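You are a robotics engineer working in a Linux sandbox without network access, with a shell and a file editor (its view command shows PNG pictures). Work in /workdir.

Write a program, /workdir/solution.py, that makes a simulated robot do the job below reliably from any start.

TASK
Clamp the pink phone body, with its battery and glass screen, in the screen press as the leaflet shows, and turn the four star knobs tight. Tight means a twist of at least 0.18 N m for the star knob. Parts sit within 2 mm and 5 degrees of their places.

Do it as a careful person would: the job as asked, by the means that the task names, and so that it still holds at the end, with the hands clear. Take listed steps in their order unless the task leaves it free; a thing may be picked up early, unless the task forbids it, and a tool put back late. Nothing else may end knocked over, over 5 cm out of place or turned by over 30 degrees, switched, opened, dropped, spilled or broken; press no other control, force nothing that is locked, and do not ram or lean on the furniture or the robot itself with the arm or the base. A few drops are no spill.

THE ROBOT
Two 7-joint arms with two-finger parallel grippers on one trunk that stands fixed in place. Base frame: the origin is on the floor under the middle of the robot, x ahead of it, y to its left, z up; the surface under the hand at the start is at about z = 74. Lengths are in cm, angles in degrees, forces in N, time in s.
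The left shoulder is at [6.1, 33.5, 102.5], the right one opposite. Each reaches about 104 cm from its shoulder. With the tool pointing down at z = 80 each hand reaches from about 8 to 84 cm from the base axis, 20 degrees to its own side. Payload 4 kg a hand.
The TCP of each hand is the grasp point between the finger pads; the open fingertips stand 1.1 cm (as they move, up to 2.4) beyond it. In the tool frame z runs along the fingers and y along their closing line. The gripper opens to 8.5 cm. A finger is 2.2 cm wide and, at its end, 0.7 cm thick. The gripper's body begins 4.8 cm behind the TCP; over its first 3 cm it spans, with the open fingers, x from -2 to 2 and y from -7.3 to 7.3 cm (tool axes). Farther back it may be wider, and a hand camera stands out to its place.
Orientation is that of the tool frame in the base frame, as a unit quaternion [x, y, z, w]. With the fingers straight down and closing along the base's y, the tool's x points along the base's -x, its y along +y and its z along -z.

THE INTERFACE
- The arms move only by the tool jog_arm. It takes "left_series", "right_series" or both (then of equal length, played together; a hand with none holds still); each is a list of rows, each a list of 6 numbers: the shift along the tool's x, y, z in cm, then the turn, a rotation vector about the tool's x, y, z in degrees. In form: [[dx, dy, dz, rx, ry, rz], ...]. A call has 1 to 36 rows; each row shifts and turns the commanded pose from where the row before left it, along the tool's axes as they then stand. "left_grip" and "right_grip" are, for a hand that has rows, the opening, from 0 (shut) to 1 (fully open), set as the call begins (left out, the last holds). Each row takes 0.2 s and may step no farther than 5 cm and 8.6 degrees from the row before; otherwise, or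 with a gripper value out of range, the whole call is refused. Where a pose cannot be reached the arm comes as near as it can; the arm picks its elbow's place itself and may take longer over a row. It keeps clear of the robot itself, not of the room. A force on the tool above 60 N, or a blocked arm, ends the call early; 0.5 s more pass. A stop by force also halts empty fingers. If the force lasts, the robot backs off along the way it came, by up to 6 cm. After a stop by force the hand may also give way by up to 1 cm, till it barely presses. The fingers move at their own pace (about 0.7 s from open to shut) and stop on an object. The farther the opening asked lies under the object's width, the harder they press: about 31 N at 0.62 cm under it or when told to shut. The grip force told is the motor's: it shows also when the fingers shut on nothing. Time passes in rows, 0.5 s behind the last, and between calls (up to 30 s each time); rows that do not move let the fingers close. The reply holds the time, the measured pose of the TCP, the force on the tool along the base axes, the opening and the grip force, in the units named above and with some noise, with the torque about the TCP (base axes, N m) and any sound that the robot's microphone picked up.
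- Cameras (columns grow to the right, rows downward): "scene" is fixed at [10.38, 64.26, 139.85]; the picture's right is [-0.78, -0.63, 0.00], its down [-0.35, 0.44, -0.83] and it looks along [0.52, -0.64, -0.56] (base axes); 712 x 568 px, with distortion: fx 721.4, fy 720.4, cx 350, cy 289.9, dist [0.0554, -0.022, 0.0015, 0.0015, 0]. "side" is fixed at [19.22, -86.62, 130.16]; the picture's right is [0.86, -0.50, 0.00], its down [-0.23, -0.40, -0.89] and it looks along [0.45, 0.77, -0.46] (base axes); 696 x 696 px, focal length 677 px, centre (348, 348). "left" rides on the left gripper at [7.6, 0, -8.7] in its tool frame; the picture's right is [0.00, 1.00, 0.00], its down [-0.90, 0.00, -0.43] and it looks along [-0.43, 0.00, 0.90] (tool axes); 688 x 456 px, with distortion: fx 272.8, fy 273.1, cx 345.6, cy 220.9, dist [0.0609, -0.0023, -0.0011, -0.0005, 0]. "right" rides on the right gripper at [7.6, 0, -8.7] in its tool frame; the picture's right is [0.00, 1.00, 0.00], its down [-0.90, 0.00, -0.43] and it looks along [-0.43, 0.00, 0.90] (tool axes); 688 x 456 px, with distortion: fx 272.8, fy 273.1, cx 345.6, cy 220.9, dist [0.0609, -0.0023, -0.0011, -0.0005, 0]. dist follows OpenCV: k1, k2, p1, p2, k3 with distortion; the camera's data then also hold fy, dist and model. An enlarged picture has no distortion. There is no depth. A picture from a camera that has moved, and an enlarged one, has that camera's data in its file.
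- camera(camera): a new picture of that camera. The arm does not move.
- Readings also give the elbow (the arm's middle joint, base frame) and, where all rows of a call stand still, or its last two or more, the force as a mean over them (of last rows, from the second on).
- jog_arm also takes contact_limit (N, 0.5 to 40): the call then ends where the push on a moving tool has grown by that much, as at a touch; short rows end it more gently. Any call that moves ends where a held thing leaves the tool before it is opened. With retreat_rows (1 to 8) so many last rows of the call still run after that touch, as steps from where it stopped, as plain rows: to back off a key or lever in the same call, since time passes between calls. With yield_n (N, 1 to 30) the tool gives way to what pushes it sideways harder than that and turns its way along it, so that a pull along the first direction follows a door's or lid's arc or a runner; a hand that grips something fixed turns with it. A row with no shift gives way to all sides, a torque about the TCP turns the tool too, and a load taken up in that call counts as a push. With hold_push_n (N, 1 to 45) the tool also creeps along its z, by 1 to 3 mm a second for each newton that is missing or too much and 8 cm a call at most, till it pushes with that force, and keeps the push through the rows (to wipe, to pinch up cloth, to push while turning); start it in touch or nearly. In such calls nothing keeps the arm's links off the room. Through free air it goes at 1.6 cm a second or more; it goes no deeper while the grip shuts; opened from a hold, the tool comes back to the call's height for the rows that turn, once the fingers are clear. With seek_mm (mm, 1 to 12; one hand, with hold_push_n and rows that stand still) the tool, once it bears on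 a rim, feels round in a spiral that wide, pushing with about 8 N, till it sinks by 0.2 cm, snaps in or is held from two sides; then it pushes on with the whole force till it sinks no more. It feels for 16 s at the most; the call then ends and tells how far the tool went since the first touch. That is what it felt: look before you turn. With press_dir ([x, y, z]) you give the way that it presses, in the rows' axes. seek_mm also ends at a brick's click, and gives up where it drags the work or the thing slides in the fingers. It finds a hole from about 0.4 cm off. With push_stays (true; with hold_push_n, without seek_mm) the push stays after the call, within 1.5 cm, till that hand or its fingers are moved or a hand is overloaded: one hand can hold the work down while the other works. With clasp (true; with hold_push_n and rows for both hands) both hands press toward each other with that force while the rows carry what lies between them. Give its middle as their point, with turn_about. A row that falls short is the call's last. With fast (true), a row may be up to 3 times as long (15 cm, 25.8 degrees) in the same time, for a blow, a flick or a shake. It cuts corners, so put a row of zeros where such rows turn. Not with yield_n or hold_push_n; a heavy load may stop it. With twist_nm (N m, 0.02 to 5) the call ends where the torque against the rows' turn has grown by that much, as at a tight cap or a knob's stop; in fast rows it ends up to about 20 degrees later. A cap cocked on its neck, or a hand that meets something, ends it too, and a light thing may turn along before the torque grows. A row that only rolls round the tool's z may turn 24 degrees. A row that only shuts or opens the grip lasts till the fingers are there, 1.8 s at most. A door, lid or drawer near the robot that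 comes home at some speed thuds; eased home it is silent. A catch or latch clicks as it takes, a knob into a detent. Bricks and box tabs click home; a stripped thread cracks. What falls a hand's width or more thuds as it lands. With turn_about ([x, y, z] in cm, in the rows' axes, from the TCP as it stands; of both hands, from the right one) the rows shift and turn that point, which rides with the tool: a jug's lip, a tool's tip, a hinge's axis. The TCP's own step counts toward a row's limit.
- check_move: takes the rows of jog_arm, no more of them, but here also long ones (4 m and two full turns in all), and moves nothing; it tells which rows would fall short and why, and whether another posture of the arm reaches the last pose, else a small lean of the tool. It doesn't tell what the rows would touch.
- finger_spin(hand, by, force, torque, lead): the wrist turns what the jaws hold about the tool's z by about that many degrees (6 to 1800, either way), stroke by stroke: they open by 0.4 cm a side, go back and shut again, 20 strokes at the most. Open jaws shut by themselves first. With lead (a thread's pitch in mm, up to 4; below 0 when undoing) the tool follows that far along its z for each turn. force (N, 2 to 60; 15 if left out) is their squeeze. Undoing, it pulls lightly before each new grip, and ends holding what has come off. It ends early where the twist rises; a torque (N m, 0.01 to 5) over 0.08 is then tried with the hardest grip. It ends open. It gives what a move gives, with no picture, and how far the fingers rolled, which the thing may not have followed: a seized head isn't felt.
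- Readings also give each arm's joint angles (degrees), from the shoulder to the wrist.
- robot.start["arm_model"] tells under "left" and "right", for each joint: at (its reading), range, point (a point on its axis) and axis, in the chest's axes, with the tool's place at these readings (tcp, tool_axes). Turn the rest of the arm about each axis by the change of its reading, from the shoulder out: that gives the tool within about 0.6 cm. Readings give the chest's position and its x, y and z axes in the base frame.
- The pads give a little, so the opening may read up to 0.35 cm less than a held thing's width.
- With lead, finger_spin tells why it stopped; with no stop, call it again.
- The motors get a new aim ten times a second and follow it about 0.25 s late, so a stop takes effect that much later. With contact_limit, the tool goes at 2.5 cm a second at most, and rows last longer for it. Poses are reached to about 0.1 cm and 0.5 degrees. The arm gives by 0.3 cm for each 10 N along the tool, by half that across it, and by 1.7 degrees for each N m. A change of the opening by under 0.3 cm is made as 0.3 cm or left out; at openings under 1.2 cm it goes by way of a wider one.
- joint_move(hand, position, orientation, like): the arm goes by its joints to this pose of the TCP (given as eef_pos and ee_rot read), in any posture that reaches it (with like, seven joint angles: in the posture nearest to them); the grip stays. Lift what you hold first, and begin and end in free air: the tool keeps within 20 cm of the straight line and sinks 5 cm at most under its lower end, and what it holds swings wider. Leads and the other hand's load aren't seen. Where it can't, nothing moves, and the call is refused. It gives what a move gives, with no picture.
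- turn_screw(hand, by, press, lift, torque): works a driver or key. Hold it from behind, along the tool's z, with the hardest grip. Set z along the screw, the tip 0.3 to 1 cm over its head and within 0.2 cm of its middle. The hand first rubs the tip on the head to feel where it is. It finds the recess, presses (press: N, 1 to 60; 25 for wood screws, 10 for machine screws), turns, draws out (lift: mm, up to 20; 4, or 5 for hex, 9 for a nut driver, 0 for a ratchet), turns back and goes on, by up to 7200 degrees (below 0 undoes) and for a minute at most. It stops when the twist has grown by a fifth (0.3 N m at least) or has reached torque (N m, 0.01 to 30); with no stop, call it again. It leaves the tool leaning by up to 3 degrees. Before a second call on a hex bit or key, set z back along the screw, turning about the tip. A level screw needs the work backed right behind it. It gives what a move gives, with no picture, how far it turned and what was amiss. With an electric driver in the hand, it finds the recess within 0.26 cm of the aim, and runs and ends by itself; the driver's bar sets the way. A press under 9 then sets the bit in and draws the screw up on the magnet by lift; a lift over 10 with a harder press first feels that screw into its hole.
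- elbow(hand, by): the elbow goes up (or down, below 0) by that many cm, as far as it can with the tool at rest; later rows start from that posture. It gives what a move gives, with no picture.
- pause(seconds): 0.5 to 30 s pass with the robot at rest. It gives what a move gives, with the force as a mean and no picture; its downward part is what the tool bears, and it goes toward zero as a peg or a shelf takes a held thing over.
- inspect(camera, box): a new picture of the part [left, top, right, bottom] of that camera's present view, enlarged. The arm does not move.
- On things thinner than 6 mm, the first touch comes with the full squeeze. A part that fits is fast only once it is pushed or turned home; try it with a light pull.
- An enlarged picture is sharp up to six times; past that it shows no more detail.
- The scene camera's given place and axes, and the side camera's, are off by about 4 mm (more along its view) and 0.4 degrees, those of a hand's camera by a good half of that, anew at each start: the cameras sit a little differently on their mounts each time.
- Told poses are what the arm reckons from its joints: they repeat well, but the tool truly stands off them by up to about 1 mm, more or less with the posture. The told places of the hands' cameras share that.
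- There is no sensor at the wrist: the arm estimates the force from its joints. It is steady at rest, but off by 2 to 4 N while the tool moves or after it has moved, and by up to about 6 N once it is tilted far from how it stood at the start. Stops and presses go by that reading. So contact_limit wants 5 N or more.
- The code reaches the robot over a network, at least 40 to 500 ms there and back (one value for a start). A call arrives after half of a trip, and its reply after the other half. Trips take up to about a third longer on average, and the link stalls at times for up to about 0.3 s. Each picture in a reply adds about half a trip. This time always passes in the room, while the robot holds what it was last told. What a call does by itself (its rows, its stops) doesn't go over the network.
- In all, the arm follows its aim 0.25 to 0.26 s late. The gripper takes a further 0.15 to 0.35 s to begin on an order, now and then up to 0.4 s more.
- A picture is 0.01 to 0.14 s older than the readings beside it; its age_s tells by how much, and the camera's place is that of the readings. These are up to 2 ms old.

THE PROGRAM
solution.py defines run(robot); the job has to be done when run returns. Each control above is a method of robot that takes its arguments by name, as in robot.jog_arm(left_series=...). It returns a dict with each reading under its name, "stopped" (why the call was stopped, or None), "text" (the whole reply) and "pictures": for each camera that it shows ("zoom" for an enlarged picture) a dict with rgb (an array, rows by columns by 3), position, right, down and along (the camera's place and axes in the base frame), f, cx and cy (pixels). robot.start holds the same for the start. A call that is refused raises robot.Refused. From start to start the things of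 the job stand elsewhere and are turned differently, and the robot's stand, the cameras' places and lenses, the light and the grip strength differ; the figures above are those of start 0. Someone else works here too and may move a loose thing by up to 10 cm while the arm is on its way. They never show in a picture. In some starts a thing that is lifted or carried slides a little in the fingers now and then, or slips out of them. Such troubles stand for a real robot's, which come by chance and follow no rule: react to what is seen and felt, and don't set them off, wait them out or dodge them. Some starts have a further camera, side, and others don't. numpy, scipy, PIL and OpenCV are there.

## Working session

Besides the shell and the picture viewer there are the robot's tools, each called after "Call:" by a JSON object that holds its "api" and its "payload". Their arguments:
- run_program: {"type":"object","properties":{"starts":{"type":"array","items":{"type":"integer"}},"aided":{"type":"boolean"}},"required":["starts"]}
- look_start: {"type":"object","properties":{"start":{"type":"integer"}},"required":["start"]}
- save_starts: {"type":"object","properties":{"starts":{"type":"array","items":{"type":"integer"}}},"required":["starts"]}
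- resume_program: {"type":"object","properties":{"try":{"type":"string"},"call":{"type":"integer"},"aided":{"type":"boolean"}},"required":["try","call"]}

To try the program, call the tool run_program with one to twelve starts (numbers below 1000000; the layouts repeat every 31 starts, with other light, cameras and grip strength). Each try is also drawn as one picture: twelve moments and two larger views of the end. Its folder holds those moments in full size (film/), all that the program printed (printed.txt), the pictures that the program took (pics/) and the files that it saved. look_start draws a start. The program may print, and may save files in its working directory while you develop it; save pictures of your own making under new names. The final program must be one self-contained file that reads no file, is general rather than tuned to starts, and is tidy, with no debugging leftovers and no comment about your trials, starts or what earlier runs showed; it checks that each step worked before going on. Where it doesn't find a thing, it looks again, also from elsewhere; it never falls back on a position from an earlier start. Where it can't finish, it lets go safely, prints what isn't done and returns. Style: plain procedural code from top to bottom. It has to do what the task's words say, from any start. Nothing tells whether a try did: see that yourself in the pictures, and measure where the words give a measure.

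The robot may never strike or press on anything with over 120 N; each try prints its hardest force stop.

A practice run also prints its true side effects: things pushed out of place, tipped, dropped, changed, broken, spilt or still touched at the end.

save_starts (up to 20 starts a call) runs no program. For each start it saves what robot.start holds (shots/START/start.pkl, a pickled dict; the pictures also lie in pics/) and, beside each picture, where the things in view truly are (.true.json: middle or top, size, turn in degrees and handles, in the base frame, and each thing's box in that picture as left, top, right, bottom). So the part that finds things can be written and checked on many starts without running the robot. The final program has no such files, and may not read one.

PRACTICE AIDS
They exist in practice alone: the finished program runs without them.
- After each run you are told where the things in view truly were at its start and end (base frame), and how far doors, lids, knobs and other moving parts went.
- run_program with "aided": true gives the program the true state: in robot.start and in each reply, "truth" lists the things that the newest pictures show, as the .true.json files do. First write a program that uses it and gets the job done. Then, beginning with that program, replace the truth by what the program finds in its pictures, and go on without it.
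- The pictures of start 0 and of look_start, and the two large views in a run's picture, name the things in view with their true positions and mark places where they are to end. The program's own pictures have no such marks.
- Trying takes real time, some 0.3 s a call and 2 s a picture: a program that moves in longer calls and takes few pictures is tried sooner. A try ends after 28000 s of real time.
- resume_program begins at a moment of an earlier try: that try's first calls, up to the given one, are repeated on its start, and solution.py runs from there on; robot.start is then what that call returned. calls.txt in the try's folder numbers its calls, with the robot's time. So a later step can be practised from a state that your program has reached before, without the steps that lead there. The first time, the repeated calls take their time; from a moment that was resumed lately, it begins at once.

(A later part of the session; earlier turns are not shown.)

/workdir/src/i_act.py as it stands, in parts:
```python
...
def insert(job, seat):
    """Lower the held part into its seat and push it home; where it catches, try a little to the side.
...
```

```bash
cd /workdir; cat src/e_arm.py src/f_look.py src/k_knobs.py
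```

```text
# ---------------------------------------------------------------- the arms

HANDS = ("left", "right")
DOWN = turn(y=180)
FULL_WIDTH = 8.5
UPPER_ARM, FOREARM, WRIST_TO_TCP, STRETCH = 42.1, 31.4, 30.95, 72.7


def call(job, control, **arguments):
    reply = getattr(job["robot"], control)(**arguments)
    if "left_eef_pos" in reply:
        job["now"] = reply
    return reply


def tool(job, hand):
    pose = shift(*job["now"][hand + "_eef_pos"])
    pose[:3, :3] = Rotation.from_quat(job["now"][hand + "_ee_rot"]).as_matrix()
    return pose


def opening(job, hand):
    return float(job["now"][hand + "_gripper_width"])


def force(job, hand):
    return np.array(job["now"][hand + "_contact_force"], float)


def tip(width):
    """How far the fingertips stand beyond the TCP; the fingers swing on links."""
    return np.sqrt(5.75 ** 2 - (width / 2 - 0.55) ** 2) - 3.27


def hand_blocks(width):
    """The gripper, its cameras and the wrist as boxes in the tool frame."""
    w, t = width / 2, tip(width)
    finger = [(1.1, w, w + 0.8, t - 3.8, t), (0.8, w + 0.8, w + 1.6, t - 4.0, t - 1.0),
              (1.4, w + 0.1, w + 2.2, t - 6.5, t - 3.7), (1.4, w + 1.0, w + 3.2, t - 7.5, t - 4.6),
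              (2.0, 0.6 * w, w + 2.0, -7.8, t - 6.0)]
    return [(-x, x, s * y0, s * y1, z0, z1) for x, y0, y1, z0, z1 in finger for s in (1, -1)] + [
        (-1.5, 1.5, -7.3, 7.3, -8.0, -4.8), (-3.8, 3.8, -6.5, 6.5, -12.0, -6.5),
        (-4.4, 4.4, -4.4, 4.4, -34.0, -12.0), (-6.8, -3.0, -2.5, 2.5, -11.5, -6.8),
        (3.0, 8.5, -4.6, 4.6, -17.0, -13.0), (4.0, 10.2, -2.0, 2.0, -12.0, -7.2)]


def box_points(x0, x1, y0, y1, z0, z1, spacing):
    """Points all over the faces of a box."""
    lines = [np.linspace(a, b, int(np.ceil(abs(b - a) / spacing)) + 1)
             for a, b in ((x0, x1), (y0, y1), (z0, z1))]
    points = np.stack(np.meshgrid(*lines, indexing="ij"), -1)
    face = np.ones(points.shape[:3], bool)
    face[1:-1, 1:-1, 1:-1] = False
    return points[face]


@lru_cache(maxsize=None)
def hand_points(width):
    """Points on the hand, and the room that each should keep round it."""
    points = np.concatenate([box_points(*b, 0.6 if k < 4 else 1.2 if k < 10 else 2.5)
                             for k, b in enumerate(hand_blocks(width))])
    return points, np.interp(points[:, 2], (-12, -5, -1.5), (1.5, 0.7, 0.1))


def hand_cover(width, pose):
    return apply(pose, np.concatenate([block(*b)["triangle"] for b in hand_blocks(width)[:12]]))


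def wrist_of(pose):
    return pose[:3, 3] - WRIST_TO_TCP * pose[:3, 2]


def posture(job, hand, pose):
    """With the elbow up: the arm's stretch, the wrist's bend, its twist and the tool's roll."""
    line = wrist_of(pose) - job["shoulder"][hand]
    stretch = float(norm(line))
    ahead = line / stretch
    upward = unit(np.array([0.0, 0.0, 1.0]) - ahead[2] * ahead)
    cos = np.clip((stretch ** 2 + FOREARM ** 2 - UPPER_ARM ** 2) / (2 * stretch * FOREARM), -1, 1)
    sin = np.sqrt(1 - cos ** 2)
    forearm, under = cos * ahead - sin * upward, -sin * ahead - cos * upward
    local = pose[:3, :3].T @ forearm
    twist = bearing((pose[:3, 2] @ under, pose[:3, 2] @ np.cross(forearm, under)))
    return stretch, float(np.degrees(np.arccos(np.clip(local[2], -1, 1)))), twist, -bearing(local)


def reachable(job, hand, pose, spare=0.0):
    stretch, bend, twist, roll = posture(job, hand, pose)
    return 28 < stretch <= STRETCH + 0.01 - spare and 25 < bend < 110 and abs(twist) < 75 and abs(roll) < 155


def drawn_in(job, hand, pose):
    """The pose, shifted toward the shoulder on the level as far as the arm's length demands."""
    line = wrist_of(pose) - job["shoulder"][hand]
    over = norm(line[:2]) - np.sqrt(STRETCH ** 2 - line[2] ** 2)
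    return shift(*(-max(over, 0.0) * unit(line[:2]))) @ pose


def obstacle(pose, x0, x1, y0, y1, z0, z1):
    return (inv(pose @ shift((x0 + x1) / 2, (y0 + y1) / 2, (z0 + z1) / 2)),
            np.array([x1 - x0, y1 - y0, z1 - z0]) / 2)


def part_box(kind):
    x, y, z = KINDS[kind]["size"]
    return -x / 2, x / 2, -y / 2, y / 2, 0.0, z


def furniture(job, hand):
    """Boxes round the press, the leaflet, the wall and the work places to either side."""
    press, leaflet = job["press"][hand], job["leaflet"]
    boxes = [obstacle(job["site"], *b) for b in (
        (-150, 150, 39, 80, -50, 150), (44, 90, -9.3, -0.5, -1, 1.8), (45.4, 90, -8, -1.7, -1, 7),
        (42.7, 90, 1.5, 13, -1, 1.6), (52, 90, 0, 15, -1, 7), (52, 120, 18, 40, -1, 30), (-120, -43, 0, 40, -1, 13))]
    boxes.append(obstacle(press, -9.5, 9.5, -6.2, 6.2, -1, PLATE_TOP))
    boxes += [obstacle(press, x - 0.3, x + 0.3, y - 0.3, y + 0.3, 0, STUD_TOP) for x, y in STUDS]
    reach = 21.3
    if leaflet is None:
        leaflet, reach = job["site"] @ shift(y=17.5), 32.0
    return boxes + [obstacle(leaflet @ turn(x=LEAFLET_SLOPE), -reach, reach, -1, 31, -1.5, 0),
                    obstacle(leaflet @ turn(x=LEAFLET_SLOPE), 4 - reach, reach - 4, -1, 26, -14, 0),
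                    obstacle(leaflet, -reach, reach, 0, 20, -1, 0.5)]


def obstacles(job, hand, but=None):
    boxes = sum(job["racks"].values(), furniture(job, hand))
    for kind, seat in job["placed"]:
        if seat is not but:
            arms = [(-1.3, 1.3, 0.3, 1.3, 0, 2.4), (0.3, 1.3, -1.3, 1.3, 0, 2.4)]
            boxes += [obstacle(job["press"][hand] @ seat, *b)
                      for b in (arms if kind == "guide" else [part_box(kind)])]
    return boxes + [obstacle(p["pose"], *part_box(p["kind"])) for p in job["loose"] if p is not but]


def distances(points, boxes):
    """From each point to the nearest box; below zero inside one."""
    nearest = np.full(len(points), 99.0)
    for into, half in boxes:
        out = abs(apply(into, points)) - half
        nearest = np.minimum(nearest, norm(np.maximum(out, 0)) + np.minimum(out.max(1), 0))
    return nearest


def room(job, hand, pose, width, boxes):
    """How much more room than it needs the hand has at this pose."""
    points, need = hand_points(round(width, 1))
    need = np.maximum(job["caution"] * need, 0.1)
    points = apply(pose, points)
    if (points[:, 2] - need).min() < job["press"][hand][2, 3] - 0.15:
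        return -1.0
    return float((distances(points, boxes) - need).min())


def between(a, b, step=4.0, swing=8.0):
    """Poses along the straight way from a to b."""
    change = gap(a, b)
    count = int(max(1, np.ceil(norm(change[:3]) / step), np.ceil(norm(change[3:]) / swing)))
    return [a @ nudge(change * (k + 1) / count) for k in range(count)]


def follow(job, hand, way, stopped, touching):
    """Keep track of the commanded pose, from which rows count; the readings scatter round it."""
    aim, measured = way[-1], tool(job, hand)
    off, gone = gap(aim, measured), gap(way[0], aim)
    if stopped and touching and "row's line" in stopped:
        line = [way[0]] + [p for a, b in zip(way, way[1:]) for p in between(a, b, 0.02, 0.5)]
        aim, doubt = min(line, key=lambda p: norm(gap(p, measured) * (1, 1, 1, 0.05, 0.05, 0.05))), 1.0
    elif stopped or norm(off[:3]) > 0.8 + touching or norm(off[3:]) > 3 + 3 * touching:
        aim, doubt, stopped = measured, 4.0, stopped or "fell short"
    else:
        doubt = job["doubt"][hand] + 0.03 + (0.08 * norm(gone[:3])) ** 2 + (0.015 * norm(gone[3:])) ** 2
        if not touching:
            doubt /= doubt + 1
            aim = aim @ nudge(np.r_[doubt * off[:3], 0.4 * doubt * off[3:]])
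    job["aim"][hand], job["doubt"][hand] = aim, doubt
    return stopped


def jog(job, hand, poses, width=None, touching=False, **options):
    """Lead the hand through the poses. Gives the reason if it was stopped."""
    if width is not None:
        options[hand + "_grip"] = float(np.clip(width / FULL_WIDTH, 0, 1))
    for first in range(0, len(poses), 36):
        way = [job["aim"][hand]] + poses[first:first + 36]
        options[hand + "_series"] = [gap(a, b).round(4).tolist() for a, b in zip(way, way[1:])]
        stopped = call(job, "jog_arm", **options)["stopped"]
        stopped = follow(job, hand, way, stopped, touching or "contact_limit" in options)
        load = job["load"]
        if load and (opening(job, load["hand"]) < load["grasp"]["width"] - 0.65 or "left the tool" in str(stopped)):
            raise Slipped
        if stopped:
            return stopped
    return None


def move(job, hand, pose, width=None, step=4.0, **options):
    return jog(job, hand, between(job["aim"][hand], pose, step), width, **options)


def grip(job, hand, width):
    """Set the fingers; a stop halts them, so the order is given again."""
    for _ in range(4):
        if not jog(job, hand, [job["aim"][hand]] * 3, width, touching=True):
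            return


def settle(job, hand, pose, heights=(0.7, 0.4, 0.2, 0.0)):
    """Come down on the pose in short moves, each of which corrects the aim."""
    for height in heights:
        move(job, hand, shift(z=height) @ pose, step=0.4)


def lean_and_yaw(pose):
    """A tool's orientation as a turn about the vertical, followed by a lean (a rotation vector)."""
    axis = np.cross([0.0, 0.0, -1.0], pose[:3, 2])
    lean = unit(axis) * (180 - tilt_of(pose))
    return lean, yaw_of(inv(turn(*lean)) @ pose @ DOWN)


def route(job, hand, goal, height):
    """Poses that go up to the height, across, and down to the goal, rolling the way the wrist can."""
    start = job["aim"][hand]
    a, b = (drawn_in(job, hand, shift(z=max(height - p[2, 3], 0)) @ p) for p in (start, goal))
    (lean_a, yaw_a), (lean_b, yaw_b) = lean_and_yaw(a), lean_and_yaw(b)
    roll = -bearing(start[:3, :3].T @ (wrist_of(start) - np.array(job["now"][hand + "_elbow"])))
    roll += wrap(posture(job, hand, a)[3] - roll)
    swing = wrap(bearing(wrist_of(b) - job["shoulder"][hand]) - bearing(wrist_of(a) - job["shoulder"][hand]))
    expected = swing + roll - posture(job, hand, b)[3]
    yaw_by = expected + wrap(yaw_b - yaw_a - expected)
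    count = int(max(1, np.ceil(norm(b[:3, 3] - a[:3, 3]) / 3.5),
                    np.ceil((abs(yaw_by) + norm(lean_b - lean_a)) / 8.2)))
    across = [drawn_in(job, hand, shift(*(a[:3, 3] + t * (b[:3, 3] - a[:3, 3])))
                       @ turn(*(lean_a + t * (lean_b - lean_a))) @ turn(z=yaw_a + t * yaw_by) @ DOWN)
              for t in np.arange(1, count + 1) / count]
    return between(start, a, 3.0) + across + between(b, goal, 3.0)


def way_is_clear(job, hand, poses, width):
    boxes, load = obstacles(job, hand), job["load"]
    if any(room(job, hand, pose, width, boxes) < 0.5 for pose in poses):
        return False
    if not load:
        return True
    boxes.append(obstacle(job["press"][hand], -99, 99, -99, 99, -9, 0))
    points = apply(load["pose"], box_points(*part_box(load["kind"]), 1.0))
    return all(distances(apply(pose, points), boxes).min() > 0.8 for pose in poses)


def travel(job, hand, goal, width=None):
    """Take the hand to a pose in free air, by the lowest clear way."""
    for _ in range(2):
        start = job["aim"][hand]
        widest = max(opening(job, hand), width or 0.0)
        for climb in (0, 2, 4, 7, 11, 16, 22):
            poses = route(job, hand, goal, min(start[2, 3], goal[2, 3]) + climb)
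            fine = [p for a, b in zip([start] + poses, poses) for p in between(a, b, 1.8)]
            middle = [p for p in fine if all(apart(p, q) > 0.5 or norm(gap(p, q)[3:]) > 5 for q in (start, goal))]
            if not job["press"] or way_is_clear(job, hand, middle, widest):
                break
        stopped = jog(job, hand, poses, width)
        if not stopped:
            return
        if "left the tool" not in stopped:
            break
    note("DETOUR", gap(goal, tool(job, hand)))
    move(job, hand, drawn_in(job, hand, shift(z=7) @ job["aim"][hand]))
    if contorted(job, hand):
        change_posture(job, hand, parking(job, hand))
    change_posture(job, hand, drawn_in(job, hand, shift(z=7) @ goal))
    move(job, hand, goal, width)


def elbow_up(job, hand, pose):
    """The joint angles with which the arm reaches the pose, its elbow up."""
    stretch, bend, twist, roll = posture(job, hand, pose)
    line = wrist_of(pose) - job["shoulder"][hand]
    elbow = np.arccos(np.clip((stretch ** 2 - UPPER_ARM ** 2 - FOREARM ** 2) / (2 * UPPER_ARM * FOREARM), -1, 1))
    raised = (bearing((norm(line[:2]), line[2]))
              + bearing((UPPER_ARM + FOREARM * np.cos(elbow), FOREARM * np.sin(elbow))))
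    side = -1 if hand == "left" else 1
    return np.array([side * bearing(line), 90 - raised, 0.0, np.degrees(elbow), -side * twist, bend, -side * roll])


def contorted(job, hand):
    """Whether the shoulder or the wrist is turned the wrong way round, and so near a joint's end."""
    off = job["now"][hand + "_joint angles"] - elbow_up(job, hand, tool(job, hand))
    return max(abs(off[0]), abs(off[4])) > 100


def change_posture(job, hand, pose):
    """Go to the pose by the joints, ending with the elbow up."""
    try:
        call(job, "joint_move", hand=hand, position=pose[:3, 3].tolist(), like=elbow_up(job, hand, pose).tolist(),
             orientation=Rotation.from_matrix(pose[:3, :3]).as_quat().tolist())
        note("POSTURE", hand, job["now"][hand + "_joint angles"])
        job["aim"][hand], job["doubt"][hand] = tool(job, hand), 1.0
    except job["robot"].Refused:
        note("REFUSED", __import__("sys").exc_info()[1])
        move(job, hand, pose)


def parking(job, hand):
    side = 1 if hand == "left" else -1
    roll = np.clip(posture(job, hand, job["aim"][hand])[3], -110, 110)
    return shift(*job["shoulder"][hand]) @ shift(36, 12 * side, -4) @ turn(z=180 + 18 * side - roll) @ DOWN


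def park(job, hand):
    pose = parking(job, hand)
    if norm(gap(pose, job["aim"][hand])[:3]) > 2:
        travel(job, hand, pose)
    if contorted(job, hand):
        change_posture(job, hand, pose)


def take_turn(job, hand):
    """Only one hand works over the bench at a time."""
    park(job, HANDS[1 - HANDS.index(hand)])
    if contorted(job, hand):
        park(job, hand)


# ---------------------------------------------------------------- looking with the hands

def look(job, hand, points=None):
    """A picture from the hand, enlarged round the points if any are given."""
    if points is None:
        picture = call(job, "camera", camera=hand)["pictures"][hand]
    else:
        lens = dict(job["lens"][hand], pose=tool(job, hand) @ job["mount"][hand])
        pixels = np.clip(project(lens, points)[0], 0, lens["size"])
        low, high = pixels.min(0), pixels.max(0)
        half = lens["size"] / 2 * np.clip(((high - low) / lens["size"]).max(), 0.17, 0.9)
        middle = np.clip((low + high) / 2, half, lens["size"] - half)
        box = [int(v) for v in np.r_[middle - half, middle + half]]
        picture = call(job, "inspect", camera=hand, box=box)["pictures"]["zoom"]
    shot = make_shot(picture, job["correction"][hand])
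    shot["tool"] = shot["told"] @ inv(job["mount"][hand])
    shot["cover"] = hand_cover(opening(job, hand), shot["tool"])
    return shot


def around(kind, pose, margin):
    x0, x1, y0, y1, z0, z1 = (-9.5, 9.5, -6.2, 6.2, 0, 2) if kind == "press" else part_box(kind)
    return apply(pose, box_points(x0 - margin, x1 + margin, y0 - margin, y1 + margin, z0, z1, 99))


def view_pose(job, hand, point, distance, rolls=None):
    """A tool pose from which the hand's camera looks at the point as steeply as it can."""
    boxes = obstacles(job, hand) if job["press"] else None
    outward = bearing(point - job["shoulder"][hand])
    roll_now = posture(job, hand, job["aim"][hand])[3]
    choices = []
    for lean in range(0, 70, 8):
        for roll in rolls or range(-140, 141, 35):
            pose = turn(z=outward) @ turn(y=-lean) @ turn(z=180 - roll) @ DOWN
            camera = pose @ job["mount"][hand]
            pose = shift(*(point - apply(camera, (0, -0.1 * distance, distance)))) @ pose
            choices.append((180 - tilt_of(camera) + 0.3 * lean + 0.08 * abs(roll - roll_now), pose))
    for _, pose in sorted(choices, key=lambda choice: choice[0]):
        if reachable(job, hand, pose) and (boxes is None or room(job, hand, pose, FULL_WIDTH, boxes) > 1):
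            return pose
    return None


def calibrate(job, hand):
    """Measure the press, and from it and the fingertips how the hand's camera sits. Tells whether that worked."""
    take_turn(job, hand)
    press = job["press"][hand]
    way = 1 if posture(job, hand, job["aim"][hand])[3] > 0 else -1
    stations = []
    for roll, distance in ((120, 30), (30, 20), (-80, 23)):
        pose = view_pose(job, hand, apply(press, (0, 0, MAT_TOP)), distance, [way * roll, way * (roll - 30)])
        if pose is None:
            continue
        travel(job, hand, pose, FULL_WIDTH)
        call(job, "pause", seconds=0.5)
        at = tool(job, hand)
        job["views"].append(look(job, hand))
        stations.append((at, look(job, hand, around("press", press, 1.5)),
                         look(job, hand, apply(at, PADS["point"] * (1, 1.1, 1)))))
    mount = job["mount"][hand]
    mount = mount @ nudge(np.mean([gap(at @ mount, shot["told"]) for at, shot, _ in stations], 0))
    job["mount"][hand] = mount
    correction = np.zeros(6)
    for rough in (True, False):
        sights = []
        for _, scene, fingers in stations:
            if rough:
                fit = search(scene, SHAPES["press"], turned(press, (-1.5, 0, 1.5)), 2.5, (1,) * 6)
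            else:
                fit = refine([scene], SHAPES["press"], press, (0.1,) * 6, 0.15)
            if fit["share"] > 0.5:
                sights.append((fit, None))
            at = fingers["told"] @ inv(mount)
            fit = refine([fingers], PADS, at, (0.3, 0.3, 0.4, 0.2, 0.2, 0.2), 0.5 if rough else 0.25)
            if fit["share"] > 0.45 and not rough:
                sights.append((fit, at))
        if sum(at is None for _, at in sights) < 2:
            return False
        weights = [np.sqrt(agreement(fit["matches"][0], fit["pose"], 0.07) * fit["matches"][0]["length"]) / 0.02
                   for fit, _ in sights]

        def errors(x):
            out = [x[:6] / (0.2, 0.2, 0.3, 0.2, 0.2, 0.2), x[9:11] / 0.2]
            for (fit, at), weight, play in zip(sights, weights, x[12:].reshape(-1, 6)):
                match = fit["matches"][0]
                match["shot"]["pose"] = match["shot"]["told"] @ nudge(x[:6])
                pose = level(press, press[2, 3]) @ nudge(x[6:12]) if at is None else at
                out += [misfit(match, pose @ nudge(play)) * weight, play / (0.03, 0.03, 0.03, 0.05, 0.05, 0.05)]
            return np.concatenate(out)

        x = least_squares(errors, np.r_[correction, np.zeros(6 + 6 * len(sights))], loss="soft_l1", max_nfev=25).x
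        correction, press = x[:6], level(press, press[2, 3]) @ nudge(x[6:12])
        for _, scene, fingers in stations:
            scene["pose"], fingers["pose"] = (shot["told"] @ nudge(correction) for shot in (scene, fingers))
    job["correction"][hand], job["press"][hand], job["site"] = nudge(correction), press, level(press, press[2, 3])
    note("calibrated", hand, correction, gap(turn(z=-90), press), np.array([f["share"] for f, _ in sights]))
    return True


# ---------------------------------------------------------------- the star knobs

PITCH, FIRST_THREAD = 0.1, 0.58  # the thread takes a knob at this height over its bar
PULL_UP, FIRM = 45.0, 25.0  # the stroke and the squeeze (N) for tightening
TIGHT, STIFFNESS = 0.18, 0.008  # N m, and N m for each degree of a seated knob
GIVE = 1.7  # degrees that the arm yields for each N m


def stud_of(seat):
    return tuple(seat[:2, 3].round(1))


def swing(job, hand, axis, degrees, sink=0.0):
    """Turn the hand clockwise round an upright axis, sinking by that much on the way."""
    grasp = inv(axis) @ job["aim"][hand]
    rolling = norm(grasp[:2, 2:]).max() < 1e-6
    count = int(np.ceil(abs(degrees) / (20 if rolling else 8)))
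    poses = [axis @ shift(z=-sink * t) @ turn(z=-degrees * t) @ grasp for t in np.arange(1, count + 1) / count]
    return jog(job, hand, poses, touching=True, twist_nm=0.9)


def start_knob(job, seat, lean):
    """Set the held knob on its stud and turn it, till the thread holds against a light pull."""
    hand = job["load"]["hand"]
    first, last = sweep(job, hand, seat, lean)
    for offset in KINDS["knob"]["play"] * FEELING:
        target = line_up(job, seat, offset)
        move(job, hand, carrying(job, target @ shift(z=FIRST_THREAD - 0.25)), step=0.1, touching=True)
        swing(job, hand, target, first - last, PITCH * (first - last) / 360)
        low = shift(z=tool(job, hand)[2, 3] - job["aim"][hand][2, 3]) @ job["aim"][hand]
        move(job, hand, shift(z=0.35) @ low, step=0.15, touching=True)
        note("  pulled", gap(target, tool(job, hand) @ job["load"]["pose"])[:3], tool(job, hand)[2, 3] - low[2, 3], force(job, hand))
        if tool(job, hand)[2, 3] - low[2, 3] < 0.17:
            move(job, hand, low, touching=True)
            job["turned"][stud_of(seat)] = first - last
            return
        note("RETRY", "knob")
        rise(job, hand, 1.2)
    raise Awkward


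def reach_knob(job, seat):
    """Bring an open hand round a knob, ready for a stroke. Gives the hand, the knob's axis and the stroke."""
    arcs = {(hand, lean): sweep(job, hand, seat, lean) for hand in HANDS for lean in (0, 10, 20, 30)}
    hand, lean = max(arcs, key=lambda way: arcs[way][0] - arcs[way][1] - 3 * way[1]
                     - apart(job["aim"][way[0]], job["press"][way[0]]))
    first, last = arcs[hand, lean]
    grasp = turn(z=first) @ shift(z=0.1) @ grip_pose("knob", 0, lean)
    take_turn(job, hand)
    travel(job, hand, job["press"][hand] @ shift(*seat[:3, 3]) @ shift(z=3.5) @ grasp, KNOB_OPEN)
    axis = check_press(job, hand, "knob", seat) @ shift(*seat[:3, 3])
    settle(job, hand, shift(z=2.3) @ axis @ grasp, (0.6, 0.3, 0))
    if move(job, hand, axis @ grasp, step=0.4, contact_limit=10):
        rise(job, hand, 4)
        raise GiveUp("the fingers do not get round a star knob")
    return hand, axis, first - last


def run_down(job, seat, height):
    """Spin a knob down its stud till it stands that high over its bar."""
    hand, axis, stroke = reach_knob(job, seat)
    left = 360 * (FIRST_THREAD - height) / PITCH - job["turned"].get(stud_of(seat), 0.0)
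    job["turned"][stud_of(seat)] = 360 * (FIRST_THREAD - height) / PITCH
    count = int(np.ceil(left / stroke))
    for k in range(count):
        grip(job, hand, KINDS["knob"]["width"] - 0.6)
        stopped = swing(job, hand, axis, left / count, 0.12)
        grip(job, hand, KNOB_OPEN)
        if stopped:
            note("STOPPED", "run down")
            rise(job, hand, 4)
            hand, axis, _ = reach_knob(job, seat)
        elif k < count - 1:
            swing(job, hand, axis, -left / count, -0.12)
    rise(job, hand, 4)


def knob_angle(job, hand, axis):
    shot = look(job, hand, around("knob", axis, 0.6))
    fit = search(shot, SHAPES["knob"], turned(axis, range(0, 60, 6)), 0.3, (0.2, 0.2, 0.2, 0.3, 0.3, 5), step=0.1)
    show("knob", shot, fit)
    note("  knob", gap(axis, fit["pose"]), fit["share"])
    return yaw_of(fit["pose"])


def feel_twist(job, hand, axis, degrees):
    """Swing in short steps. Gives the mean twist against the hand, from its torque and from its lag."""
    twists = []
    for _ in range(5):
        swing(job, hand, axis, degrees / 5)
        lever = (tool(job, hand)[:3, 3] - axis[:3, 3]) / 100
        twists += [job["now"][hand + "_ft_torque"][2] + np.cross(lever, force(job, hand))[2],
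                   gap(axis, tool(job, hand) @ inv(job["aim"][hand]) @ axis)[5] / GIVE]
    note("  twists", np.array(twists[::2]), np.array(twists[1::2]))
    return float(np.mean(twists))


def pull_up(job, seat, strokes):
    """Turn a knob with a firm grip till the fingers slide round it. Gives its turn and the last twist."""
    hand, axis, _ = reach_knob(job, seat)
    total = 0.0
    for _ in range(strokes):
        before = knob_angle(job, hand, axis)
        for under in (0.36, 0.7, 1.1):
            grip(job, hand, KINDS["knob"]["width"] - under)
            if job["now"][hand + "_finger_force"] > FIRM:
                break
        twist = feel_twist(job, hand, axis, PULL_UP)
        note("  squeeze", job["now"][hand + "_finger_force"], opening(job, hand))
        grip(job, hand, KNOB_OPEN)
        twist -= feel_twist(job, hand, axis, -PULL_UP)
        followed = wrap(before - knob_angle(job, hand, axis) - PULL_UP / 2, 60) + PULL_UP / 2
        total += followed
        note("  pulled up", seat[:2, 3], followed, twist)
        if followed < PULL_UP / 3:
            break
    rise(job, hand, 4)
    return total, twist


def tighten(job):
    """Bring the knobs down evenly, so that the bars stay level, and pull them up crosswise till none yields."""
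    seats = SEATS["knob"]
    for height in (0.17, 0.015):
        for seat in seats:
            run_down(job, seat, height)
    for strokes in (1, 1, 2, 2, 3, 4, 6, 6):
        mark(job)
        turns, twists = np.array([pull_up(job, seat, strokes) for seat in seats]).T
        note("ROUND", turns.round(), twists)
        # Turning one knob takes load off the others.
        if twists.min() - STIFFNESS * turns.max() >= TIGHT:
            return
    raise GiveUp("a twist of %.2f N m was not felt on every star knob" % TIGHT)
```

```bash
cd /workdir; python - <<'E'
import sys; sys.path.insert(0,'dev')
from ed import *
import inspect
print(inspect.getsource(sub))
E
cat dev/lg; cat dev/xd.py; ls runs/027_start40 | head -30; for s in 40 43 44 48 50; do echo == $s; tail -n 25 runs/027_start$s/log.txt | cut -c1-170; done
```

```text
def sub(f,a,b):
    f='/workdir/src/'+f if '/' not in f else f
    s=open(f).read(); assert s.count(a)==1,(f,a,s.count(a)); open(f,'w').write(s.replace(a,b))

#!/bin/bash
# lg run from to
awk -v a=$2 -v b=$3 '{n=substr($1,2)+0; if(n>=a&&n<=b)print}' /workdir/runs/$1/log.txt | sed 's/  */ /g; s/ (.* hand): the / /; s/; the commanded.*//; s/force on the tool changed by as much as was asked/force/; s/\[ /[/g; s/ \]/]/g; s/ [0-9]*s\]/]/; s/-0\. /0 /g; s/0\. /0 /g' | cut -c1-${4:-130}

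_deliver=deliver;_dropped=set();_rng=[]
def deliver(job,choice):
    kind=job['load']['kind'];key=(kind,len(job['placed']));hand=choice['hand']
    if not _rng: _rng.append(np.random.default_rng(int(_tm.time()*1000)%100000))
    r=_rng[0]
    if 'seat' in choice and key not in _dropped:
        _dropped.add(key)
        if r.random()<{'guide':.5,'knob':.7}.get(kind,1):
            seat=choice['seat'];goal=drawn_in(job,hand,carrying(job,job['press'][hand]@seat@shift(z=KINDS[kind]['entry']-seat[2,3]+HOVER)))
            start=job['aim'][hand]
            for up in (0,2,4,7,11,16,22):
                poses=route(job,hand,goal,min(start[2,3],goal[2,3])+up)
                fine=[p for a,b in zip([start]+poses,poses) for p in between(a,b,1.8)]
                if way_is_clear(job,hand,[p for p in fine if all(apart(p,q)>.5 or norm(gap(p,q)[3:])>5 for q in(start,goal))],opening(job,hand)): break
            d=r.uniform(2,16);k=next((i for i,p in enumerate(poses) if apart(p,goal)<d),0)
            jog(job,hand,poses[:max(k-1,1)])
            note('DROP',kind,round(d))
            try: jog(job,hand,poses[max(k-1,1):max(k-1,1)+2]+[poses[min(max(k-1,1)+1,len(poses)-1)]]*2,min(opening(job,hand)+1.2,8.5))
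            except Slipped: pass
            raise Slipped
    return _deliver(job,choice)
def tighten(job): pass
def finish(): print(' '.join(l.split()[2][:4].lower()+(':'+l.split()[3][:3] if l.split()[2]=='DROP' else '') for l in _D['log'] if l.split()[2] not in('SLIPPED','UNSEATED'))[-500:],'cpu %.0f real %.0f'%(_tm.process_time(),_tm.time()-_D['t']))
calls.txt
dbg_0072_scan.jpg
dbg_0073_sight_body.jpg
dbg_0074_sight_foam.jpg
dbg_0075_sight_glass.jpg
dbg_0076_sight_battery.jpg
dbg_0078_scan.jpg
dbg_0079_sight_guide.jpg
dbg_0080_sight_guide.jpg
dbg_0081_sight_guide.jpg
dbg_0082_sight_knob.jpg
dbg_0083_sight_bar.jpg
dbg_0086_scan.jpg
dbg_0087_sight_plate.jpg
dbg_0088_sight_knob.jpg
dbg_0089_sight_knob.jpg
dbg_0090_sight_knob.jpg
dbg_0091_sight_knob.jpg
dbg_0092_sight_bar.jpg
dbg_0094_scan.jpg
dbg_0095_sight_guide.jpg
dbg_0098_sight_guide.jpg
dbg_0106_held_guide.jpg
dbg_0108_held_guide.jpg
dbg_0109_press.jpg
dbg_0115_held_guide.jpg
dbg_0117_held_guide.jpg
dbg_0120_press.jpg
dbg_0121_placed_guide.jpg
dbg_0124_sight_guide.jpg
== 40
[418 646s]   sight battery [56.88 21.24 74.93] [-0.02  0.02 -0.01 -0.01 -0.    0.48] 0.7 0.68 46.09 0.71
[418 646s] NOPLAN battery
[430 664s]   not there battery [60.45 11.16 76.25]
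[433 672s]   sight battery [56.9  21.24 74.93] [ 0.    0.01 -0.01 -0.01 -0.    0.41] 0.72 0.69 46.09 0.71
[433 672s] NOPLAN battery
[445 689s]   not there battery [60.46 11.14 76.12]
[448 697s]   sight battery [56.89 21.24 74.93] [-0.01  0.02 -0.01 -0.01 -0.    0.5 ] 0.71 0.69 46.09 0.71
[448 697s] NOPLAN battery
[460 714s]   not there battery [60.44 11.18 76.35]
[466 725s]   not there battery [67.82 32.34 78.06]
[469 731s]   sight battery [56.89 21.23 74.93] [ 0.    0.01 -0.01 -0.01 -0.    0.51] 0.71 0.68 46.09 0.71
[469 731s] NOPLAN battery
[481 750s]   not there battery [68.32 33.04 77.13]
[487 761s]   not there battery [60.46 11.15 76.1 ]
[490 768s]   sight battery [56.87 21.25 74.93] [ 0.02  0.03 -0.01 -0.01 -0.    0.43] 0.72 0.7 46.09 0.71
[490 768s] NOPLAN battery
[502 787s]   not there battery [60.46 11.16 76.06]
[505 794s]   sight battery [56.88 21.26 74.93] [ 0.01  0.02 -0.01 -0.01 -0.    0.36] 0.72 0.68 46.09 0.71
[505 794s] NOPLAN battery
[517 812s]   not there battery [60.48 11.18 76.11]
[523 824s]   not there battery [67.84 32.22 78.15]
[526 832s]   sight battery [56.88 21.22 74.93] [-0.01  0.03 -0.01 -0.01 -0.    0.47] 0.71 0.69 46.09 0.71
[526 832s] NOPLAN battery
[538 850s]   fallen battery [56.88 21.16 74.87] 15 -41 0.82 0.83 0.79 [-0.   0.  -0.   0.5 -0.1 -0. ]
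[539 858s] END
== 43
[1032 1837s] PLACED knob [ 0.02  0.04  0.52  0.28  0.38 53.37] 0.87 0.7 1.0
[1032 1837s] NOPLAN knob
[1048 1896s]   sight knob [68.45 -3.98 73.98] [-0.01 -0.04  0.    0.   -0.   56.07] 0.44 0.26 20.0 1.0
[1054 1909s]   sight knob [68.57 -3.75 73.95] [ 0.01 -0.03  0.   -0.   -0.   52.1 ] 0.44 0.43 20.39 0.85
[1061 1931s] POSTURE right [-18.0, 13.5, 0.8, 102.9, -0.4, 63.7, 0.5]
[1101 2013s]   fallen knob [68.82 -2.93 74.49] 47 -61 0.83 0.83 0.76 [ -0.1   0.   -0.    0.7   0.5 119.6]
[1101 2013s] NOPLAN knob
[1114 2062s]   fallen knob [68.79 -3.04 74.49] 47 -60 0.85 0.83 0.76 [   1.1   -1.     0.4   69.7  -66.9 -146.6]
[1114 2062s] NOPLAN knob
[1126 2103s]   fallen knob [68.78 -3.05 74.51] 47 -60 0.75 0.72 0.64 [  -0.1   -0.1   -0.    -3.3   -9.8 -177.4]
[1126 2103s] NOPLAN knob
[1138 2145s]   fallen knob [68.78 -3.05 74.53] 47 -60 0.83 0.82 0.74 [  0.5   1.5   0.5  68.9  14.2 -46.1]
[1138 2145s] NOPLAN knob
[1150 2187s]   fallen knob [68.78 -3.04 74.52] 47 -60 0.87 0.86 0.78 [ -0.1  -0.   -0.    2.8   1.6 120.7]
[1150 2187s] NOPLAN knob
[1165 2238s]   sight knob [68.49 -3.92 73.98] [ 0.03 -0.06  0.   -0.    0.    0.36] 0.44 0.26 18.81 1.0
[1171 2250s]   sight knob [68.47 -3.8  73.95] [-0.08 -0.01  0.   -0.    0.    9.23] 0.42 0.27 20.39 0.91
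[1217 2347s]   fallen knob [68.82 -2.93 74.52] 47 -140 0.83 0.8 0.76 [ -0.   -0.   -0.    0.2   0.5 120. ]
[1217 2347s] NOPLAN knob
[1233 2408s]   sight knob [68.48 -3.96 73.98] [-0.02 -0.06 -0.    0.    0.   56.61] 0.45 0.26 20.0 1.0
[1239 2420s]   sight knob [68.52 -3.74 73.95] [ 0.   -0.04 -0.    0.   -0.    1.76] 0.4 0.34 20.39 0.81
[1285 2515s]   fallen knob [68.81 -2.93 74.49] 47 -14 0.86 0.83 0.78 [  -0.    -0.    -0.    -0.4    0.2 -120.6]
[1285 2515s] NOPLAN knob
[1298 2562s]   fallen knob [68.79 -3.03 74.5 ] 47 -60 0.83 0.82 0.74 [  0.   -0.   -0.    0.2  -1.2 -60.5]
[1299 2571s] END
== 44
[868 1618s]   sight battery [50.09  7.23 73.96] [ 0.02 -0.02  0.   -0.01 -0.01  0.34] 0.49 0.16 46.09 1.0
[871 1624s]   sight battery [50.05  7.18 73.96] [ 0.33  0.65 -0.98  0.    0.    0.26] 0.55 0.23 45.7 1.0
[872 1624s]   sight battery [50.05  7.19 73.96] [ 0.04 -0.   -0.01  0.    0.01  0.15] 0.55 0.22 46.02 1.0
[875 1629s]   sight battery [50.13  7.17 73.96] [-0.01 -0.04 -0.01 -0.   -0.    0.02] 0.47 0.05 46.09 1.0
[883 1648s]   sight battery [50.06  7.19 73.96] [ 0.07 -0.03 -0.02  0.    0.01  0.5 ] 0.45 0.1 46.02 1.0
[888 1659s]   sight battery [49.54  6.98 74.96] [   0.      0.01   -0.     -0.      0.01 -179.98] 0.47 0.27 33.85 0.99
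[889 1659s]   sight battery [50.11  7.19 73.96] [  -0.      0.01   -0.     -0.01    0.01 -179.95] 0.53 0.3 34.81 1.0
[893 1668s]   sight battery [50.12  7.18 73.96] [-0.18  0.63 -0.99 -0.   -0.01  0.21] 0.54 0.23 46.09 1.0
[894 1668s]   sight battery [50.12  7.17 73.96] [-0.01 -0.01  0.   -0.   -0.01  0.15] 0.55 0.25 46.09 1.0
[907 1695s]   not there battery [50.21  7.17 74.27]
[913 1705s]   not there battery [60.44  1.26 76.19]
[925 1729s]   not there battery [60.35  1.24 76.2 ]
[938 1757s]   not there battery [50.14  7.18 74.18]
[951 1786s]   not there battery [ 64.63 -14.34  80.11]
[957 1798s]   not there battery [61.72 -9.75 76.87]
[969 1822s]   not there battery [ 63.32 -10.22  76.32]
[989 1869s]   not there battery [46.36 -3.51 77.38]
[995 1880s]   not there battery [45.88 -9.94 78.81]
[1015 1923s]   not there battery [46.77 -9.27 77.08]
[1028 1950s]   not there battery [60.47 50.95 77.61]
[1047 1987s]   not there battery [ 72.87 -29.97  76.6 ]
[1060 2013s]   not there battery [71.98 27.64 77.3 ]
[1066 2026s]   not there battery [68.52 48.7  80.7 ]
[1078 2050s]   not there battery [42.08 41.13 78.45]
[1086 2071s] END
== 48
[995 1717s]    <jog_arm> left hand out of reach, approached as far as the arm can: row 1 (row 1: the arm would meet the other arm; short by 3.8 cm and 5.0 degrees)
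[996 1718s]    <jog_arm> left hand out of reach, approached as far as the arm can: row 1 (row 1: the arm would meet the other arm; short by 1.9 cm and 5.0 degrees)
[997 1718s]   sight knob [ 20.2  -44.75  73.91] [ -0.28  -0.24  -0.08  -0.     0.   -21.58] 0.16 0.13 20.39 0.3
[997 1718s] AGAIN knob
[999 1728s]    <jog_arm> right hand out of reach, approached as far as the arm can: row 5 (row 5: joint 4 at its end (1 is at the shoulder); short by 0.5 cm and 1.0 degre
[999 1728s] DETOUR [-15.27 -14.81  17.66 -32.69  28.77 -16.66]
[1000 1729s] REFUSED it found no way there; nothing moved
[1001 1731s]    <jog_arm> right hand out of reach, approached as far as the arm can: row 2 (row 2: joint 4 at its end (1 is at the shoulder); short by 3.5 cm and 6.0 degr
[1002 1732s]    <jog_arm> right hand out of reach, approached as far as the arm can: row 1 (row 1: joint 4 at its end (1 is at the shoulder); short by 3.8 cm and 6.0 degr
[1004 1738s]    <jog_arm> right hand out of reach, approached as far as the arm can: row 3 (row 3: joint 4 at its end (1 is at the shoulder); short by 0.4 cm and 4.0 degr
[1004 1738s] DETOUR [  8.57 -23.3    7.97 -24.52 -40.78  42.63]
[1005 1739s] REFUSED it found no way there; nothing moved
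[1006 1741s]    <jog_arm> right hand out of reach, approached as far as the arm can: row 2 (row 2: the arm would meet the robot's body; short by 1.0 cm and 2.0 degrees)
[1007 1742s]    <jog_arm> right hand out of reach, approached as far as the arm can: row 1 (row 1: the arm would meet the robot's body; short by 3.6 cm and 7.0 degrees)
[1036 1804s]   sight knob [25.63 -8.3  73.91] [ 0.1  -0.21 -0.    0.   -0.    1.43] 0.31 0.27 23.15 0.74
[1040 1811s]   sight knob [25.72 -8.35 74.  ] [-0.14 -0.09 -0.   -0.    0.   -0.9 ] 0.43 0.46 6.49 0.55
[1049 1827s]   sight knob [25.66 -8.37 74.  ] [ 0.01 -0.08  0.   -0.    0.   11.43] 0.39 0.35 21.2 0.8
[1053 1834s]   sight knob [25.41 -8.44 73.91] [-0.05  0.06  0.    0.    0.   -3.04] 0.33 0.27 23.35 0.79
[1054 1834s]   sight knob [25.39 -8.44 73.91] [-0.07  0.07  0.    0.    0.   -3.37] 0.33 0.26 23.35 0.8
[1142 2035s]   not there knob [85.86  9.48 75.71]
[1173 2101s]   sight knob [25.42 -8.51 73.91] [-0.18 -0.02 -0.    0.    0.   49.18] 0.38 0.34 21.15 0.76
[1178 2108s]   sight knob [25.56 -8.3  73.91] [ 0.2   0.04 -0.    0.   -0.   10.3 ] 0.33 0.36 21.86 0.71
[1193 2138s]   sight knob [25.36 -8.44 73.91] [-0.02  0.05  0.   -0.    0.   -1.11] 0.33 0.27 23.35 0.8
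[1194 2138s]   sight knob [25.36 -8.43 73.91] [-0.02  0.05  0.    0.    0.   -0.68] 0.33 0.27 23.49 0.8
[1298 2378s] END
== 50
[471 764s]   pushed 12 [-0.02  0.   -0.04  0.35 -0.    0.19] [ 3.5 -1.1  1.8]
[472 764s]   held guide [-0.   -0.02  0.   -0.2  -0.    0.14] 0.93 0.88 1.0 2.6
[475 767s]   press [ 0.06 -0.03 -0.   -0.03  0.03 -0.06] 0.82 0.75 130.72
[476 767s] PLACED guide [ 0.07 -0.16 -0.03  0.42  0.   -0.45] 0.92 0.84 1.0
[476 767s] PLAN body left [  -0.     -0.     -2.03   -0.     -0.   -180.  ] 7.2 [42.33  7.9  74.96] 0 ['seat']
[479 776s]   sight body [42.32  8.04 74.97] [ 0.07  0.13  0.01  0.01  0.05 -0.09] 0.93 0.9 62.57 0.97
[485 784s]   gripped 5.81 36.5 [ 0.01  0.02 -0.05 -0.03  0.11  0.25]
[487 786s]   held body [ 0.08 -0.04 -0.    0.13  0.22  0.07] 0.96 0.93 1.0 5.81
[488 789s] DROP body 10
[489 790s] SLIPPED body [53.29  0.25 83.05]
[491 793s] UNSEATED body
[503 812s]   not there body [53.84  6.84 75.27]
[506 820s]   sight body [53.86  6.67 74.94] [ 0.03 -0.04 -0.   -0.01  0.    0.27] 0.53 0.45 57.35 0.96
[507 820s]   sight body [53.86  6.67 74.94] [-0.13 -0.25  0.97 -0.01  0.   -0.  ] 0.54 0.49 57.35 0.99
[510 823s]   sight body [54.03  6.59 74.94] [-0.04 -0.18  0.01 -0.    0.   -0.05] 0.5 0.44 50.58 0.98
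[511 823s]   sight body [54.    6.52 73.94] [ 0.01 -0.03 -0.01  0.   -0.   -0.12] 0.5 0.33 39.28 0.97
[514 827s]   sight body [54.06  6.94 73.95] [ 0.26  0.1  -0.99 -0.    0.    0.01] 0.64 0.48 52.03 0.91
[514 827s] NOPLAN body
[526 846s]   fallen body [53.96  6.78 74.93] 14 -8 0.59 0.53 0.53 [ 0.   0.  -0.1  3.3  1.  -0. ]
[526 846s] PLAN body left [  -0.     -0.     -2.03   -0.     -0.   -180.  ] 7.2 [53.96  6.78 74.93] 14 []
[528 854s]   askew body [ 0.02 -0.05 -0.09  0.47 -0.88 -0.19] 0.88
[534 863s]   gripped 5.81 29.7 [-0.03 -0.03 -0.05  0.01 -0.15 -0.16]
[536 864s]   held body [ 0.03  0.02 -0.02  0.43  0.07  0.22] 0.96 0.94 1.0 5.81
[537 866s]    <jog_arm> stopped in row 7 (left hand): the force on the tool changed by as much as was asked; the commanded pose now lies on the row's line, as far along a
[540 873s] END
```

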